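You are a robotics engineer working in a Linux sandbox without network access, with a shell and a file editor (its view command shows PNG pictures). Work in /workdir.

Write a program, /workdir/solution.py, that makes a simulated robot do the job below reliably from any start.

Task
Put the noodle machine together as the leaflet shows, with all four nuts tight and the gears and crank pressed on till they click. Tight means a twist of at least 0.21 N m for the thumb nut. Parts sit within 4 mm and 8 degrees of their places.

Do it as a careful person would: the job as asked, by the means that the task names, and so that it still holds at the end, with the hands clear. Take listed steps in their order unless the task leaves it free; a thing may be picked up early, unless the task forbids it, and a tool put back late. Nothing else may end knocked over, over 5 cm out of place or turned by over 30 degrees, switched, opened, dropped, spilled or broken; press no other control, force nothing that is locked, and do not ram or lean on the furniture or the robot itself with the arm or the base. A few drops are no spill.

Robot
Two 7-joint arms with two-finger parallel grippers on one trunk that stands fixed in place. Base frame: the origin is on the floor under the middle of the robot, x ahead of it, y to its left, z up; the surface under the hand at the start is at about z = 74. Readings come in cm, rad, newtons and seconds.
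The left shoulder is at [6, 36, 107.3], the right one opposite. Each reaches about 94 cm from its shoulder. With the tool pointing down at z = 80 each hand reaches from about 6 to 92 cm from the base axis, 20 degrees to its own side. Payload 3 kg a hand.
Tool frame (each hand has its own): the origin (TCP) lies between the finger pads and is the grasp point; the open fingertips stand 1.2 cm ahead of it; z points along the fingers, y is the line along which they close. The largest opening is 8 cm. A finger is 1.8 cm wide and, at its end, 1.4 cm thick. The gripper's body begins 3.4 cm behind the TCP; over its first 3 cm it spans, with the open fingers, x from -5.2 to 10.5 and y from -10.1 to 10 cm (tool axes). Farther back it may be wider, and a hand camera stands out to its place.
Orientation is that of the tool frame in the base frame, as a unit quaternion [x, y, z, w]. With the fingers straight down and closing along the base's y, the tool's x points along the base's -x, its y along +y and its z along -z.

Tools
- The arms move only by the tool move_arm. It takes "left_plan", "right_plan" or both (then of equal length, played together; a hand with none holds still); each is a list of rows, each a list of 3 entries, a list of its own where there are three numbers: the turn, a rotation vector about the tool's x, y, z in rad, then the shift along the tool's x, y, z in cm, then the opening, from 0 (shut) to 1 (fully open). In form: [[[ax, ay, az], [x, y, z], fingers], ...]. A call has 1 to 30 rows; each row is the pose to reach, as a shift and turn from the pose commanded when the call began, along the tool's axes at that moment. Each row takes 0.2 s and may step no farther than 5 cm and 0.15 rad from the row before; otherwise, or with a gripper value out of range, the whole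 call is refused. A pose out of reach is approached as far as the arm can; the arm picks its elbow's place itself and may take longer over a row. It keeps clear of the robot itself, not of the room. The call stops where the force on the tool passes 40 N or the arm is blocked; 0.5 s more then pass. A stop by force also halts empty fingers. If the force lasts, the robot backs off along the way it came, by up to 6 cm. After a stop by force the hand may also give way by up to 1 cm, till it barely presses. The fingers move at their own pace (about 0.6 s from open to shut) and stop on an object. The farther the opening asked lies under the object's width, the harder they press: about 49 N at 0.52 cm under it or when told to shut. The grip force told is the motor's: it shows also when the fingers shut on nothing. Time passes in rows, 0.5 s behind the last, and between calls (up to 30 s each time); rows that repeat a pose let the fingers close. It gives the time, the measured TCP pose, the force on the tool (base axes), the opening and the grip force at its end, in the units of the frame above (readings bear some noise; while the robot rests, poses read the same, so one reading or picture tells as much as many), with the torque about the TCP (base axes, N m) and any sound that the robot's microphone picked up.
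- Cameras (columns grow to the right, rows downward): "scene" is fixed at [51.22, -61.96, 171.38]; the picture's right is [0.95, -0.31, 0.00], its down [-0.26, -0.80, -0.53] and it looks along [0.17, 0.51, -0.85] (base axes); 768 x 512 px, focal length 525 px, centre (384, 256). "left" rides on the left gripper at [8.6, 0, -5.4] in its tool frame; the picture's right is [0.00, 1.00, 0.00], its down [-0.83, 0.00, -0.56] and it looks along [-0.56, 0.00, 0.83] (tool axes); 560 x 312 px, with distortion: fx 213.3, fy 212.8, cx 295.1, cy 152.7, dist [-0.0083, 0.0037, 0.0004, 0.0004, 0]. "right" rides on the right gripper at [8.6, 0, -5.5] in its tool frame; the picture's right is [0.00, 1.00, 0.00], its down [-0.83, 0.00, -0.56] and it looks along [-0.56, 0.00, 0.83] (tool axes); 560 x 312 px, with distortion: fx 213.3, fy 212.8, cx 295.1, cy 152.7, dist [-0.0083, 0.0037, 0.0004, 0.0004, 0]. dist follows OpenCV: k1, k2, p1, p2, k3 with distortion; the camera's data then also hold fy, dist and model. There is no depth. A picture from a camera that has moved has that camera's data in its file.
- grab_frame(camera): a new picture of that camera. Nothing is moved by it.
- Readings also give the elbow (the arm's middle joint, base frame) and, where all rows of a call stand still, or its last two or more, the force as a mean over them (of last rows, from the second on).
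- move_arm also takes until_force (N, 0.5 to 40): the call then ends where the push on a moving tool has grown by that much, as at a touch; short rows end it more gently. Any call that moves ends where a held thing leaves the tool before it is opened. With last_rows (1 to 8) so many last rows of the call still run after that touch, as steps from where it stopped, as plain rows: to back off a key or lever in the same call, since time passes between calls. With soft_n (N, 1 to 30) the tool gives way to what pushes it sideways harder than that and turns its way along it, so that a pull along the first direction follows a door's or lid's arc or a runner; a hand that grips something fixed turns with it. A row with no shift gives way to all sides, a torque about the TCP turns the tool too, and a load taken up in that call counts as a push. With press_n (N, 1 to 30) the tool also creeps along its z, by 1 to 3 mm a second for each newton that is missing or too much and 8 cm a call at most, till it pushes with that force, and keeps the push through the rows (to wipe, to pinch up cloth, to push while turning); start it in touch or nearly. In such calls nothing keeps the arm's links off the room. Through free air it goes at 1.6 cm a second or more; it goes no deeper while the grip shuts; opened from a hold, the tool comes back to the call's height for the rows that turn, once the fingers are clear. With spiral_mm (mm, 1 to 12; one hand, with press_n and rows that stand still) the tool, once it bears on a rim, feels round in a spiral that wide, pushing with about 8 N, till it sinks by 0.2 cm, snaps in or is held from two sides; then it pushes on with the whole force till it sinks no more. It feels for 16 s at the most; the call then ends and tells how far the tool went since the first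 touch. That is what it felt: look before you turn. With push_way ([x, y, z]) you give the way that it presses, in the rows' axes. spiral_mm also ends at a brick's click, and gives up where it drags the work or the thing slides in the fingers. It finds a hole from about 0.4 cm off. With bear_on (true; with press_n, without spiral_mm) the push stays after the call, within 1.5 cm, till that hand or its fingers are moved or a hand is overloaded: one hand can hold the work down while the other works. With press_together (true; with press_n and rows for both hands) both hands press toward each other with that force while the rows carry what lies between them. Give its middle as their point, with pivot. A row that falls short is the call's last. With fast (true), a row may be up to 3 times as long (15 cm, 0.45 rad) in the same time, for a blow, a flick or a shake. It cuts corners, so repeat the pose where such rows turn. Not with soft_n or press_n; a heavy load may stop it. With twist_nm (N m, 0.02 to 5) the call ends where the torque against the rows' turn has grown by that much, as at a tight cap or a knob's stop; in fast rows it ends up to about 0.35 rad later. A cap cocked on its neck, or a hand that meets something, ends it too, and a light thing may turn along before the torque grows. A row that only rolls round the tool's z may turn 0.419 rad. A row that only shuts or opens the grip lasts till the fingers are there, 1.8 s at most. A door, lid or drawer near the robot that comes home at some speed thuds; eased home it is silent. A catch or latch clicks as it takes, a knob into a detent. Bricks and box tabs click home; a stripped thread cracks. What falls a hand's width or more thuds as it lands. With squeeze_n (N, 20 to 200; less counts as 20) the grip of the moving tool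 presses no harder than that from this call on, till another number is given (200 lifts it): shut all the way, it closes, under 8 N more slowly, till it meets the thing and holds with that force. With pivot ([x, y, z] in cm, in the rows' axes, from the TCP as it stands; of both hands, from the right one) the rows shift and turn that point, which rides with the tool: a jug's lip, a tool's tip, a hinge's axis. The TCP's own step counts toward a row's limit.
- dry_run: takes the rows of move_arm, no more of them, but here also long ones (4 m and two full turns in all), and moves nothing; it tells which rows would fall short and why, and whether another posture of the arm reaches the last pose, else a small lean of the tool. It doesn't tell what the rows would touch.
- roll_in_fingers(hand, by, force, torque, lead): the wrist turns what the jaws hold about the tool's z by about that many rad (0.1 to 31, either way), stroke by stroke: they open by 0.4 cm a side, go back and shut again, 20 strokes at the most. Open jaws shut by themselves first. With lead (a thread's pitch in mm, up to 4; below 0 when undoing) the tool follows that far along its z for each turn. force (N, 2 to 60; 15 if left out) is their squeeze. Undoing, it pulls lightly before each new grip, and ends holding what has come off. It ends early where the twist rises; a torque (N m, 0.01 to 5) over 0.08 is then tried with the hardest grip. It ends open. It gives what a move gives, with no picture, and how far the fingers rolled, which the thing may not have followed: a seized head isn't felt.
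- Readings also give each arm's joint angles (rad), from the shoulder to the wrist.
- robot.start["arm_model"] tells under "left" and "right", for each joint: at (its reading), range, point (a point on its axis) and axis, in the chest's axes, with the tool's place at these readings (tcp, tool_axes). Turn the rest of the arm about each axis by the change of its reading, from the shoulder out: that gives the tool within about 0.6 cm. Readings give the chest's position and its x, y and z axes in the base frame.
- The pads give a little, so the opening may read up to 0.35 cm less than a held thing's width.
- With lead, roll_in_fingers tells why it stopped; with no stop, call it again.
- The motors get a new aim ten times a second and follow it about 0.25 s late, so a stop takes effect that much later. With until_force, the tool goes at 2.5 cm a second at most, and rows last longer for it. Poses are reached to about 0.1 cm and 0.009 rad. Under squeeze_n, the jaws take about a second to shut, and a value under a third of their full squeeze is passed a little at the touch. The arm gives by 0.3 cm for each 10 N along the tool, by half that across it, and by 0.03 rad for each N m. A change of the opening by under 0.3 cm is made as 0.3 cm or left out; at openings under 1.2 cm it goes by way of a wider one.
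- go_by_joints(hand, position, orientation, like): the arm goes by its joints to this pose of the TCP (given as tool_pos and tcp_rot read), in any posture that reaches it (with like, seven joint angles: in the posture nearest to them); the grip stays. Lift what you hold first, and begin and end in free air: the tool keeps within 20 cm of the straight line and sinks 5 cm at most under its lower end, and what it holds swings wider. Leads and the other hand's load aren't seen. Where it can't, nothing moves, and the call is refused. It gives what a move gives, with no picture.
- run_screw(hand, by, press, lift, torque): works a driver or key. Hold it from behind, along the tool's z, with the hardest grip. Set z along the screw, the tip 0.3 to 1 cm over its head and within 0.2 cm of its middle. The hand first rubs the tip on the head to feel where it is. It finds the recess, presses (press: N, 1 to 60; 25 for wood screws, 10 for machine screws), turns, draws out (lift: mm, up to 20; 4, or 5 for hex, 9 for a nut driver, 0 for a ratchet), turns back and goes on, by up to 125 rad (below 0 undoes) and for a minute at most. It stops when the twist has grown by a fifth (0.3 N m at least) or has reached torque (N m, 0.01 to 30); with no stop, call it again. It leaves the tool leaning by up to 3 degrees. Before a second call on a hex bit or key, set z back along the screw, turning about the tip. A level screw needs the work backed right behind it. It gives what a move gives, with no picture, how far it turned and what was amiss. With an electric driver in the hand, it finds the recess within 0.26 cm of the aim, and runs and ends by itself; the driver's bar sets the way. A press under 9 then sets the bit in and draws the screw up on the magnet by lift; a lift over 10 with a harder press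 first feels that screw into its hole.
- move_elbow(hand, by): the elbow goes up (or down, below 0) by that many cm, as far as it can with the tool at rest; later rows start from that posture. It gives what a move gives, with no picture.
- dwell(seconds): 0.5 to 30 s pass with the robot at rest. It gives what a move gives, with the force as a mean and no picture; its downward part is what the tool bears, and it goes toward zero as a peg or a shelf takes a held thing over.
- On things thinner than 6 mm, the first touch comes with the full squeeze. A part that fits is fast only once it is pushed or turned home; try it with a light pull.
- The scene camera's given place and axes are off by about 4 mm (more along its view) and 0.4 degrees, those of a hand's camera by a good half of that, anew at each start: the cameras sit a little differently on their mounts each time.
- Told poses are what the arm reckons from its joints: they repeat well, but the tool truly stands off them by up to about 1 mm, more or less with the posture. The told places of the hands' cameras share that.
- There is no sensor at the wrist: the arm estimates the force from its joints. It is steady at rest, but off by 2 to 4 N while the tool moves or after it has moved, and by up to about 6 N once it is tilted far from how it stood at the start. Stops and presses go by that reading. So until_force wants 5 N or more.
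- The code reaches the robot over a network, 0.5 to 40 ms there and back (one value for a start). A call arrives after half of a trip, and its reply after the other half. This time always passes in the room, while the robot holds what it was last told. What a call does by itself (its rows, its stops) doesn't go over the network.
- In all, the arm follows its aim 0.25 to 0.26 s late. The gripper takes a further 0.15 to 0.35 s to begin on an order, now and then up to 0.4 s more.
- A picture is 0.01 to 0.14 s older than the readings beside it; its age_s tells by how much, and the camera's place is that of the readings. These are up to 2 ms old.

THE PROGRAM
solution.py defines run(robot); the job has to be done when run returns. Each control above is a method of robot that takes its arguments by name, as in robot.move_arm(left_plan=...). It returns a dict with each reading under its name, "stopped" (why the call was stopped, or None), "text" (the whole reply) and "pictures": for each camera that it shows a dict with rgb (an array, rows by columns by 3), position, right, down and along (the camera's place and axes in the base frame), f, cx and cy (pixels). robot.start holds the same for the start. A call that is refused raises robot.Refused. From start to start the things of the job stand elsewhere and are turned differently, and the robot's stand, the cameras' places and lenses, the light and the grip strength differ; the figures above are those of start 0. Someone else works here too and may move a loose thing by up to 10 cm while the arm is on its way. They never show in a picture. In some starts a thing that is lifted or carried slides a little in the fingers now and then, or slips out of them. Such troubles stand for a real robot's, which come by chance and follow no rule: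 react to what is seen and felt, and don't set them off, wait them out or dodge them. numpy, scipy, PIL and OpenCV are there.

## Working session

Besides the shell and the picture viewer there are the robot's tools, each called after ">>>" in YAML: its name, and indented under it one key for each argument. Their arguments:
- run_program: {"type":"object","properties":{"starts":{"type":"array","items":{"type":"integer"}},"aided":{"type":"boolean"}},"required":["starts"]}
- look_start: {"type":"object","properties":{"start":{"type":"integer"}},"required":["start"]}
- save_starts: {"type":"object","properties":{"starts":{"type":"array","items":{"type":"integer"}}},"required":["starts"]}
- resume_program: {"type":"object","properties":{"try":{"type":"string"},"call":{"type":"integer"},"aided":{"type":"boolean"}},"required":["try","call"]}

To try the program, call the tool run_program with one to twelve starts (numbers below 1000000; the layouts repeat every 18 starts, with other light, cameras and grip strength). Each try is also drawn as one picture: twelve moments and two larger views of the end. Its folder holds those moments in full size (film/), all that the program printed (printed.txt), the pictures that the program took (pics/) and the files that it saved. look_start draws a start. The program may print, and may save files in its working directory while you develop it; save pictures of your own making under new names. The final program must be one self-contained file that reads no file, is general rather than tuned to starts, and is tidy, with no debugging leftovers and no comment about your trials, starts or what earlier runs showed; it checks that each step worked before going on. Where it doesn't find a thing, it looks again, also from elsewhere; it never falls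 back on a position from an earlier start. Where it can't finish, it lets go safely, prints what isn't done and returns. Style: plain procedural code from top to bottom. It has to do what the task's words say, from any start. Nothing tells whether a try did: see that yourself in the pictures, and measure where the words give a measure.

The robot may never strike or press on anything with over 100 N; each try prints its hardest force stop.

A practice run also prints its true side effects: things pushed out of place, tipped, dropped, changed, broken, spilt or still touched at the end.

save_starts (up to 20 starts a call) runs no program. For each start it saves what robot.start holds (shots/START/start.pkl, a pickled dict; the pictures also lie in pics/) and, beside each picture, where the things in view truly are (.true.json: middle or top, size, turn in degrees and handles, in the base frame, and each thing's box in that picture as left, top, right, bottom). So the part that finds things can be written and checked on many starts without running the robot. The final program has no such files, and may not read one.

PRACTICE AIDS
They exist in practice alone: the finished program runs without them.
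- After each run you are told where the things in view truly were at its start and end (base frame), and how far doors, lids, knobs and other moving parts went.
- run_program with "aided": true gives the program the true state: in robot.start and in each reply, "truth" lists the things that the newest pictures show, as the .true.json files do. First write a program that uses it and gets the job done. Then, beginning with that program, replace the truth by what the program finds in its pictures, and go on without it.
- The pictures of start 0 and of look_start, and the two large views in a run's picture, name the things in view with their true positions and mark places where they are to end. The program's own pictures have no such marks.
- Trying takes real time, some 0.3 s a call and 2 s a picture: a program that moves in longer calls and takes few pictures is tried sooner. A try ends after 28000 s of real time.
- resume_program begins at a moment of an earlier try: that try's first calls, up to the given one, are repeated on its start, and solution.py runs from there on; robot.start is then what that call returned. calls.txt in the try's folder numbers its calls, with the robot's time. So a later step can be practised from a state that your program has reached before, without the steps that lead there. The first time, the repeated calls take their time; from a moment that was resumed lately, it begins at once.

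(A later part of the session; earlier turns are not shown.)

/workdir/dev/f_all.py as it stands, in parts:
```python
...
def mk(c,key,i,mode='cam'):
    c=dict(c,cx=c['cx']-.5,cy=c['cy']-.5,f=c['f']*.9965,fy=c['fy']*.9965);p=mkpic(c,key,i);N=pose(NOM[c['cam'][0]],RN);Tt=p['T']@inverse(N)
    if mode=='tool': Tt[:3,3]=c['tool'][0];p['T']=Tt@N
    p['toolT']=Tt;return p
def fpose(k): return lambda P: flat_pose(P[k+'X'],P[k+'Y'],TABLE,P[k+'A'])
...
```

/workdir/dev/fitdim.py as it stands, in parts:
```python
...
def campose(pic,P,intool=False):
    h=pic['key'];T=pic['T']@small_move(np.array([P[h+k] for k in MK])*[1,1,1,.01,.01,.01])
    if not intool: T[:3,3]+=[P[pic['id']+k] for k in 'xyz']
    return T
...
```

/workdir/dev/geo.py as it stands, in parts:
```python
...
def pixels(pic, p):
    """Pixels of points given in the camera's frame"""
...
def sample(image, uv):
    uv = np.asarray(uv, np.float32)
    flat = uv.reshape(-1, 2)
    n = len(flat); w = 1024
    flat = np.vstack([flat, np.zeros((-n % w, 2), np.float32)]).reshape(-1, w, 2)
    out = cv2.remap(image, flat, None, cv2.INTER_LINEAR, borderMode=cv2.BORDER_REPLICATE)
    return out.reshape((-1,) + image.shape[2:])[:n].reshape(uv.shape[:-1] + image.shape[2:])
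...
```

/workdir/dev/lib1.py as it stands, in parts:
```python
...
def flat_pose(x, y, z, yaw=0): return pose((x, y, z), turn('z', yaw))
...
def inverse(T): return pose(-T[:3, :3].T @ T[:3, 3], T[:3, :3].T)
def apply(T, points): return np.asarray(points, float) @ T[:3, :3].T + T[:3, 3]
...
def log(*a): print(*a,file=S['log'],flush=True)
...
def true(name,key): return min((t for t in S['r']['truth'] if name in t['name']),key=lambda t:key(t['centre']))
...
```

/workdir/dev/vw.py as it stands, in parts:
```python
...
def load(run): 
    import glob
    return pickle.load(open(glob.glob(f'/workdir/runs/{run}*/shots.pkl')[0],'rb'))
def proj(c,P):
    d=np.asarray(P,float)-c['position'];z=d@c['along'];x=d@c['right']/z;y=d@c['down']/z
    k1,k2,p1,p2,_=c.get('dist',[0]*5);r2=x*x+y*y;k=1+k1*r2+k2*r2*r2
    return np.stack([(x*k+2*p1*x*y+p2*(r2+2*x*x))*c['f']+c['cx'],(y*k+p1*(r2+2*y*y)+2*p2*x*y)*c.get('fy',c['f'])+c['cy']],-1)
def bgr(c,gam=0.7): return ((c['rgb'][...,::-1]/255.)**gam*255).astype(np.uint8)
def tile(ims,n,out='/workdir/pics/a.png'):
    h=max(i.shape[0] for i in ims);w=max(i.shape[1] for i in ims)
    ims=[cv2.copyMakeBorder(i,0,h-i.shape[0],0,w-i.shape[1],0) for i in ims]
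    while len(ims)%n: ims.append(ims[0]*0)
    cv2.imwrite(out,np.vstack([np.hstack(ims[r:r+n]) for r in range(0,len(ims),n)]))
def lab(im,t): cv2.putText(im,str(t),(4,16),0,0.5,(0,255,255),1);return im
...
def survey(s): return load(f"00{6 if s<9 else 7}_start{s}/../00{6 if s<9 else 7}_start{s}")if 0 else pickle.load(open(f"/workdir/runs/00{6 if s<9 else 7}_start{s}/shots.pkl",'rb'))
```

View /workdir/pics/a.png

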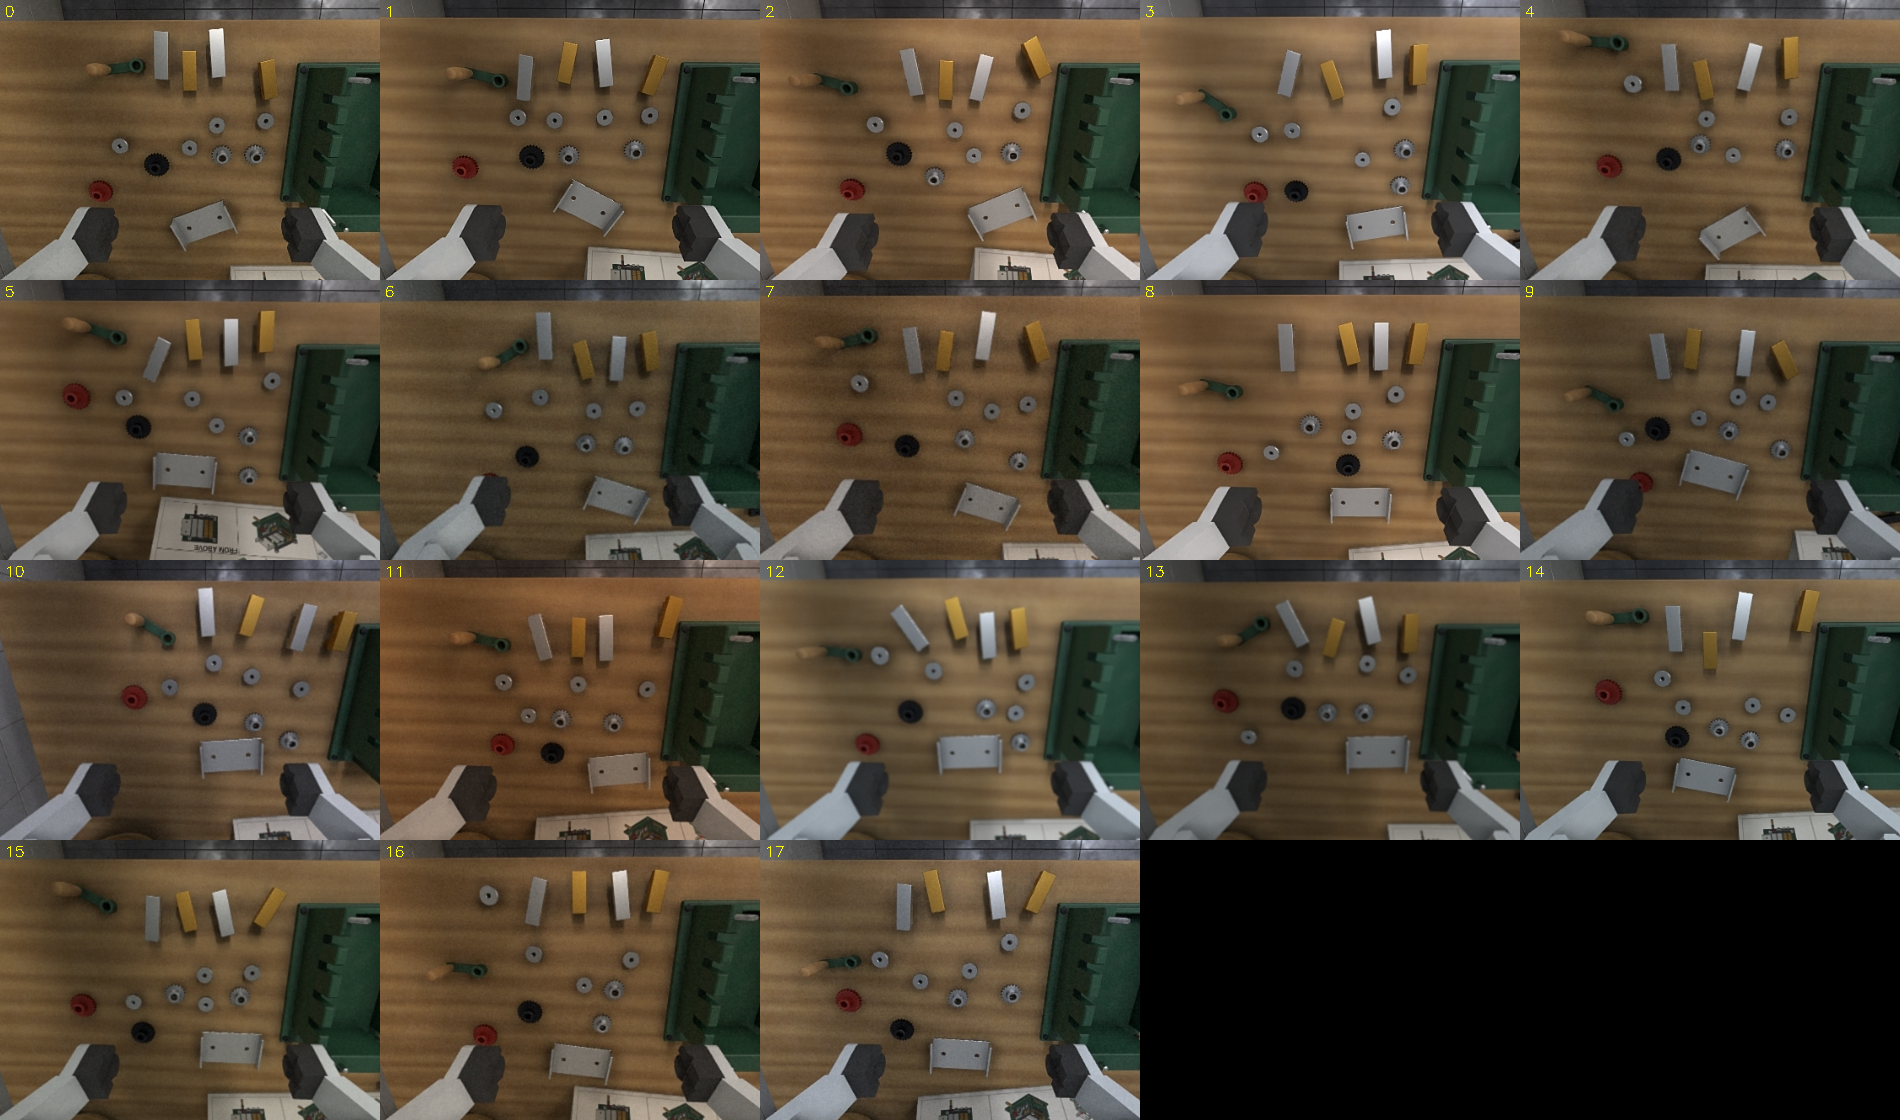

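```bash
cd /workdir/dev && cat > t8.py <<'E'
from f_all import *
import json,matplotlib
PA=pickle.load(open('Pall_tool.pkl','rb'))
rows={}
def add(k,v): rows.setdefault(k,[]).append(np.atleast_2d(v))
for s in range(18):
    k=f's{s}';pics=[mk(c,k,i,'tool') for i,c in enumerate(survey(s))]
    th=json.load(open(f'../shots/{s}/pics/000_scene.true.json'))['things']
    for i in(0,1,2,3,9,10,11):
        p=pics[i];C=inverse(campose(p,Rec(PA)));L=np.log(cv2.GaussianBlur(p['img'],(0,0),1)+4)
        fp=np.array([(.9,sg*y,z) for sg in(-1,1) for y,z in((5.5,-1.2),(5.7,-1.6),(5.9,-2))])
        uv=pixels(p,apply(inverse(campose(p,Rec(PA),True))@p['toolT'],fp))
        W=np.median(sample(L,uv),0)
        if s==0 and i==0: print(uv.round())
        def col(P):
            uv=pixels(p,apply(C,P));ok=(uv[:,0]>3)&(uv[:,0]<556)&(uv[:,1]>3)&(uv[:,1]<205);c=sample(L,uv)[ok]-W
            return np.c_[c[:,0]-c[:,1],c[:,1]-c[:,2],c.max(1)]
        c=(L[60:200:6,200:360:6]-W).reshape(-1,3);t=np.median(c,0);add('table',[t[0]-t[1],t[1]-t[2],t.max()]);add('W',[W[0]-W[1],W[1]-W[2],W.max()])
        for t in th:
            x,y,z=t['centre'];n=t['name'];T=flat_pose(x,y,74,t['yaw'])
            if i<9 and 'keeper' in n: add(n,col(apply(T,[(0,a,3.68) for a in(-2,0,2)])))
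            if i<9 and 'nut' in n: add(n,col(apply(T,[(.9,0,1.6),(-.9,0,1.6),(0,.9,1.6),(0,-.9,1.6)])))
            if i<9 and 'small' in n: add(n,col(apply(T,[(1.3,0,.8),(-1.3,0,.8),(0,1.3,.8),(0,-1.3,.8)])))
            if i<9 and 'chute' in n: add(n,col(apply(T,[(2,0,.4),(-2,0,.4),(0,2,.4),(0,-2,.4)])))
            if i>=9 and 'strap' in n: add(n,col(apply(T,[(a,0,2) for a in(-7,-3,0,3,7)])))
            if i>=9 and 'roller' in n: add(n,col(np.array([(x+a,y+b,z+1.5) for a in(-.8,0,.8) for b in(-2,3)])))
        F=fpose(k)(PA);add('frame',col(apply(F,[(x,y,10.9) for x in(-4.8,-.7,3.9) for y in(-7.5,7.5)]+[(0,0,.5),(3,3,.5),(12.6,0,9.8)])))
        if i<3:
            c=(L-W).reshape(-1,3);c=np.c_[c[:,0]-c[:,1],c[:,1]-c[:,2],c.max(1)];add('red',c[c[:,0]>.8][::10])
for k,v in rows.items():
    v=np.vstack(v);print(f'{k:20s}',len(v),*[np.percentile(v[:,j],[1,10,50,90,99]).round(2) for j in range(3)])
E
sed -i 's/,matplotlib//' t8.py; python3 t8.py
```

```text
[[135. 266.]
 [122. 277.]
 [108. 290.]
 [441. 266.]
 [453. 278.]
 [467. 291.]]
table                126 [-0.34 -0.31  0.22  0.24  0.25] [0.25 0.28 0.36 0.39 0.4 ] [-1.08 -0.99 -0.4  -0.34 -0.18]
W                    126 [-0.06 -0.04 -0.01  0.03  0.12] [-0.06 -0.05 -0.    0.03  0.11] [4.91 4.97 5.13 5.3  5.38]
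short keeper         324 [0.27 0.28 0.29 0.3  0.31] [0.77 0.79 0.82 0.86 0.9 ] [-0.6  -0.53 -0.34 -0.1   0.06]
long keeper          324 [-0.01 -0.    0.01  0.02  0.02] [-0.01 -0.    0.    0.01  0.03] [-0.56 -0.49 -0.39  0.01  0.27]
feed chute           96 [-0.    0.    0.01  0.02  0.02] [-0.01  0.    0.01  0.02  0.03] [-0.45 -0.43 -0.19 -0.11 -0.09]
thumb nut            986 [-0.01 -0.    0.01  0.02  0.03] [-0.02 -0.    0.01  0.02  0.03] [-0.65 -0.58 -0.48 -0.29  0.04]
small gear           224 [-0.01 -0.    0.02  0.03  0.11] [-0.02 -0.01  0.02  0.04  0.13] [-1.32 -0.8  -0.61 -0.34 -0.18]
frame                525 [-0.55 -0.47 -0.4  -0.34 -0.24] [0.21 0.22 0.24 0.32 0.4 ] [-1.5  -1.22 -0.9  -0.76 -0.68]
red                  3780 [0.81 0.89 1.07 1.34 1.58] [0.07 0.1  0.16 0.33 0.49] [-1.38 -0.96 -0.68 -0.46 -0.34]
grooved roller       432 [0.07 0.19 0.3  0.34 0.38] [0.4  0.61 0.83 0.94 1.  ] [-0.78 -0.67 -0.44  0.24  0.37]
smooth roller        231 [-0.02 -0.01  0.01  0.02  0.04] [-0.03 -0.01  0.    0.02  0.04] [-0.53 -0.47 -0.21  0.37  0.54]
long drive roller    214 [-0.02 -0.01  0.01  0.02  0.05] [-0.03 -0.01  0.    0.02  0.06] [-0.53 -0.49 -0.27  0.37  0.54]
top strap            95 [-0.07 -0.05 -0.02  0.    0.02] [-0.1  -0.08 -0.06 -0.04 -0.02] [-1.75 -1.64 -1.58 -1.5  -1.42]
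```

```bash
cd /workdir/dev && cat > t9.py <<'E'
from vw import *
ims=[]
X,Y=np.meshgrid(np.arange(115,48,-.25),np.arange(45,-80,-.25),indexing='ij')
for s in range(18):
    st=pickle.load(open(f'../shots/{s}/start.pkl','rb'));c=st['pictures']['scene']
    uv=proj(c,np.stack([X,Y,X*0+74],-1)).astype(np.float32)
    im=cv2.remap(bgr(c),uv,None,1);ims.append(lab(im,f"{s} {np.round(c['position'])}"))
tile(ims,4)
P=pickle.load(open('Pall_tool.pkl','rb'));print({k:round(float(v),3) for k,v in P.items() if len(k)<4 and k[-1] not in 'XYA'})
E
python3 t9.py
```

```text
{'fa': 0.9, 'fzt': 0.964, 'fz0': -0.586, 'fyb': 4.92, 'fyo': 5.411, 'fa2': 0.748, 'fyc': 4.767, 'f1': 5.348, 'f2': 6.199, 'f3': 4.658, 'f4': 5.271, 'yi': 6.824, 'yo': 8.177, 'zt': 10.898, 'zs': 6.892, 'xe': 10.667, 'xf': 10.698, 'sw': 0.648, 's1': -6.671, 's2': -2.964, 's3': 1.589, 's4': 6.193, 'cy': 0.106, 'sx': 9.309, 'sy': 7.488, 'sr': 0.294, 'sr2': 0.192, 'sz': 13.995, 'px': 12.599, 'py': 3.501, 'pr': 0.382, 'pr2': 0.385, 'pz': 11.251, 'bz': 9.738, 'b0': 11.023, 'b1': 14.305, 'by': 5.448, 'a0': -11.568, 'a1': 14.996, 'ay': 9.826}
```

View /workdir/pics/a.png

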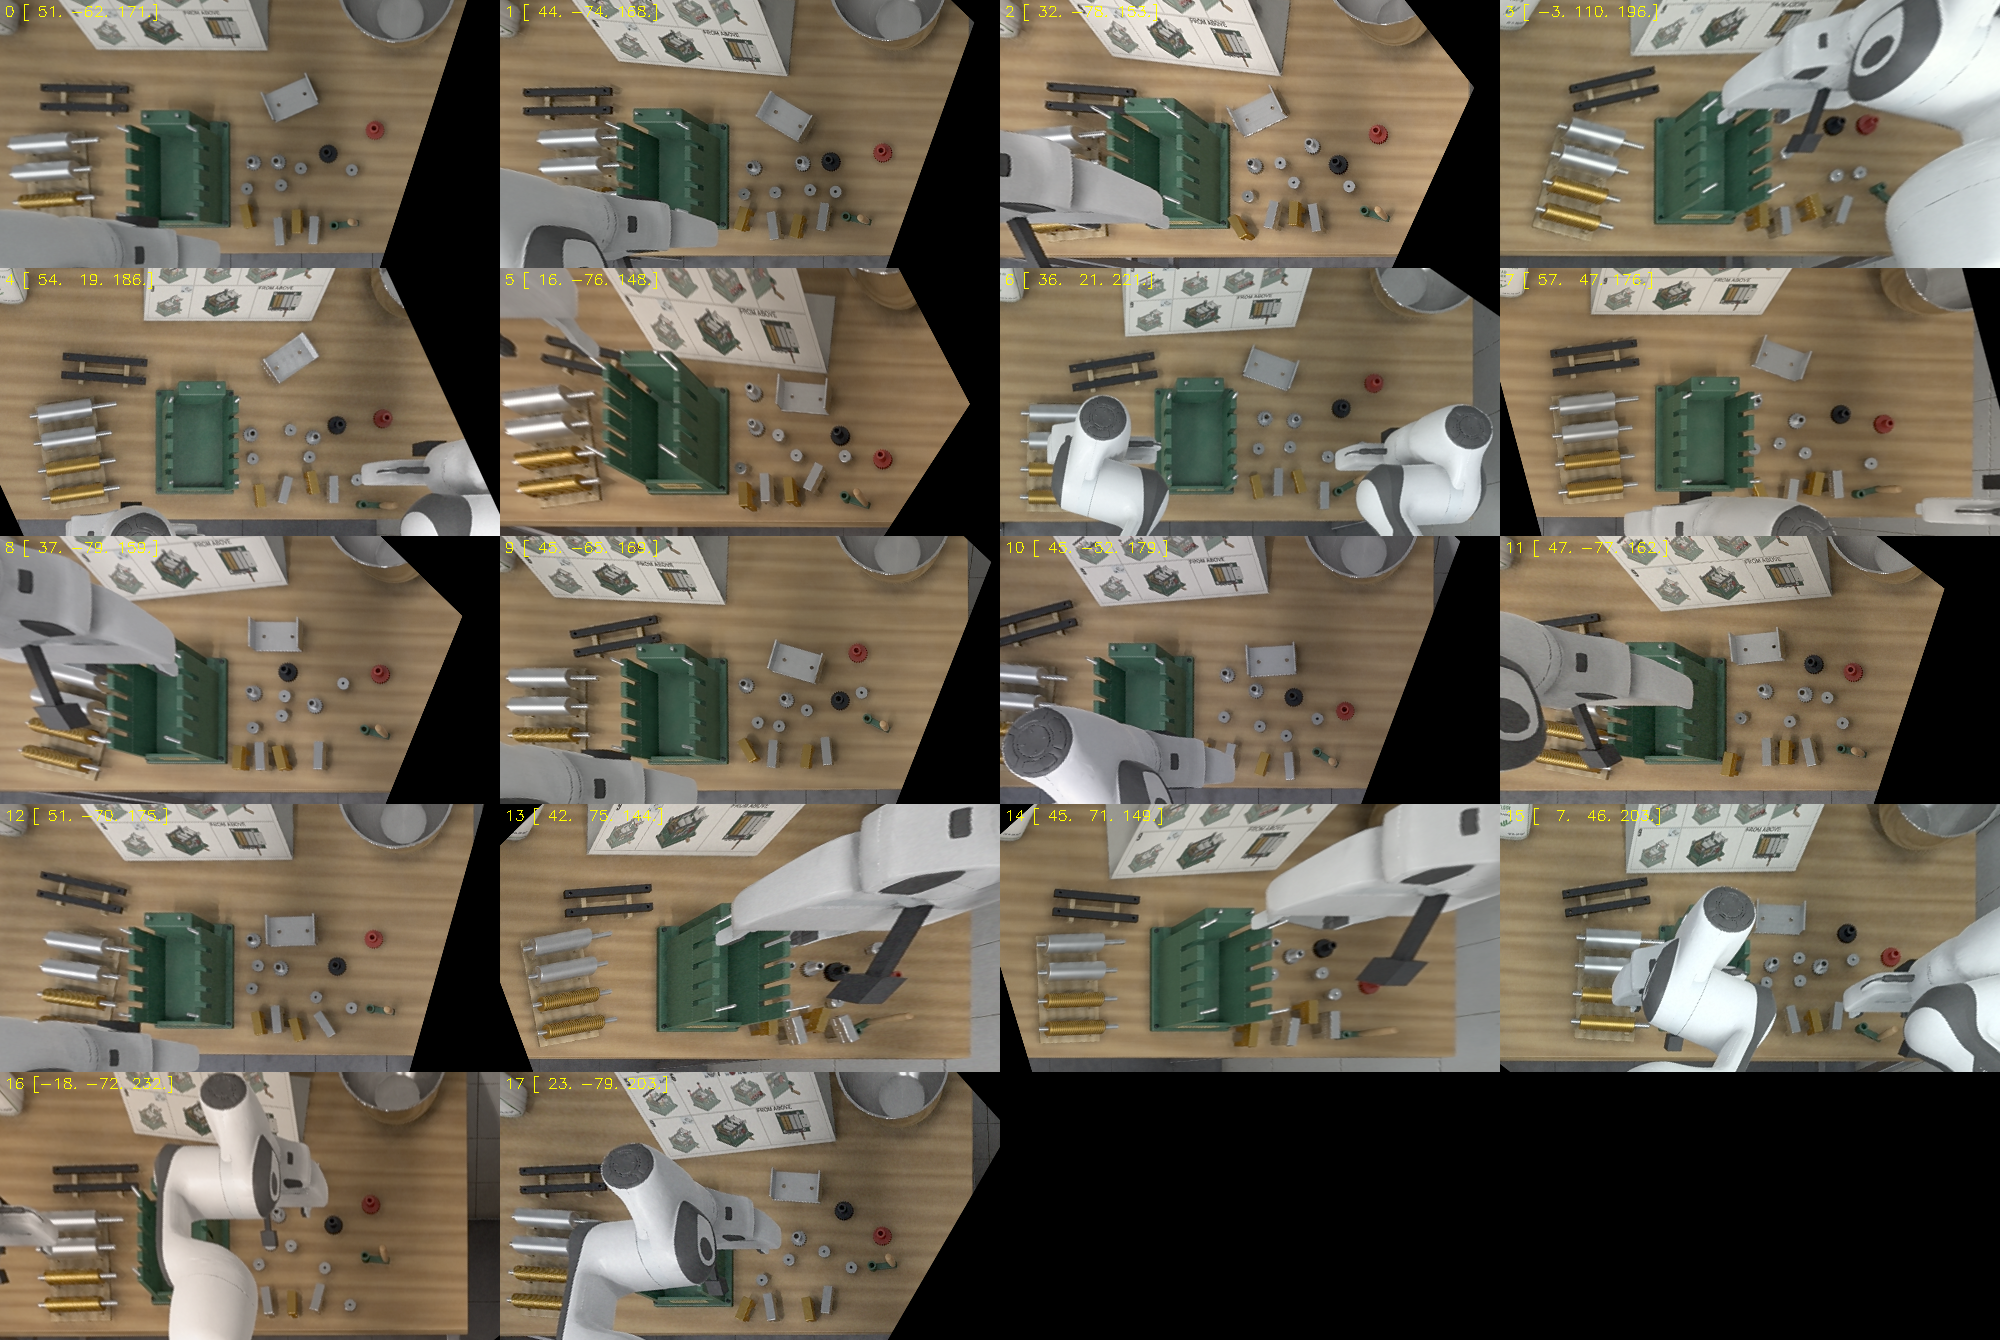

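```bash
cd /workdir/dev && python3 -c "
from vw import *
for r in('013_start0','015_start0','016','017','018','019'):
    print(r,[(i,c['tag']) for i,c in enumerate(load(r))])
a=survey(0);b=load('013_start0');c=load('019');d=load('018')
tile([cv2.resize(bgr(x),None,fx=1.6,fy=1.6,interpolation=cv2.INTER_CUBIC) for x in(a[4],a[6],b[23],c[0],d[2],d[4])],2)
"
```

```text
013_start0 [(0, 'pre'), (1, 'held'), (2, 'above'), (3, 'truth'), (4, 'pre'), (5, 'held'), (6, 'above'), (7, 'truth'), (8, 'pre'), (9, 'held'), (10, 'above'), (11, 'truth'), (12, 'pre'), (13, 'held'), (14, 'above'), (15, 'truth'), (16, 'pre'), (17, 'held'), (18, 'above'), (19, 'in'), (20, 'truth'), (21, 'pre'), (22, 'held'), (23, 'above'), (24, 'in'), (25, 'truth'), (26, 'pre'), (27, 'held'), (28, 'above'), (29, 'in'), (30, 'truth'), (31, 'pre'), (32, 'held'), (33, 'above'), (34, 'in'), (35, 'truth')]
015_start0 [(0, 'pre'), (1, 'grip'), (2, 'held'), (3, 'above'), (4, 'above'), (5, 'in'), (6, 'in'), (7, 'truth'), (8, 'touch'), (9, 'drag'), (10, 'truth'), (11, 'pre'), (12, 'grip'), (13, 'held'), (14, 'above'), (15, 'above'), (16, 'in'), (17, 'in'), (18, 'truth')]
016 [(0, 'pre'), (1, 'grip'), (2, 'above'), (3, 'in'), (4, 'roll'), (5, 'roll'), (6, 'roll'), (7, 'roll'), (8, 'roll'), (9, 'truth')]
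017 [(0, 'pre'), (1, 'grip'), (2, 'before'), (3, 'before'), (4, 'in'), (5, 'pressed'), (6, 'pressed'), (7, 'after'), (8, 'truth'), (9, 'pre'), (10, 'grip'), (11, 'before'), (12, 'before'), (13, 'in'), (14, 'pressed'), (15, 'pressed'), (16, 'after'), (17, 'truth'), (18, 'pre'), (19, 'grip'), (20, 'before'), (21, 'before'), (22, 'in'), (23, 'pressed'), (24, 'pressed'), (25, 'after'), (26, 'truth')]
018 [(0, 'pre'), (1, 'grip'), (2, 'before'), (3, 'pressed'), (4, 'after'), (5, 'truth'), (6, 'pre'), (7, 'grip'), (8, 'before'), (9, 'pressed'), (10, 'after'), (11, 'truth'), (12, 'pre'), (13, 'grip'), (14, 'before'), (15, 'pressed'), (16, 'after'), (17, 'truth'), (18, 'pre'), (19, 'grip'), (20, 'above'), (21, 'in'), (22, 'truth')]
019 [(0, 'in'), (1, 's'), (2, 's'), (3, 's'), (4, 's'), (5, 's'), (6, 's'), (7, 's'), (8, 'roll'), (9, 'roll'), (10, 'truth'), (11, 'in'), (12, 's'), (13, 's'), (14, 's'), (15, 's'), (16, 's'), (17, 's'), (18, 's'), (19, 'roll'), (20, 'roll'), (21, 'roll'), (22, 'roll'), (23, 'roll'), (24, 'truth')]
```

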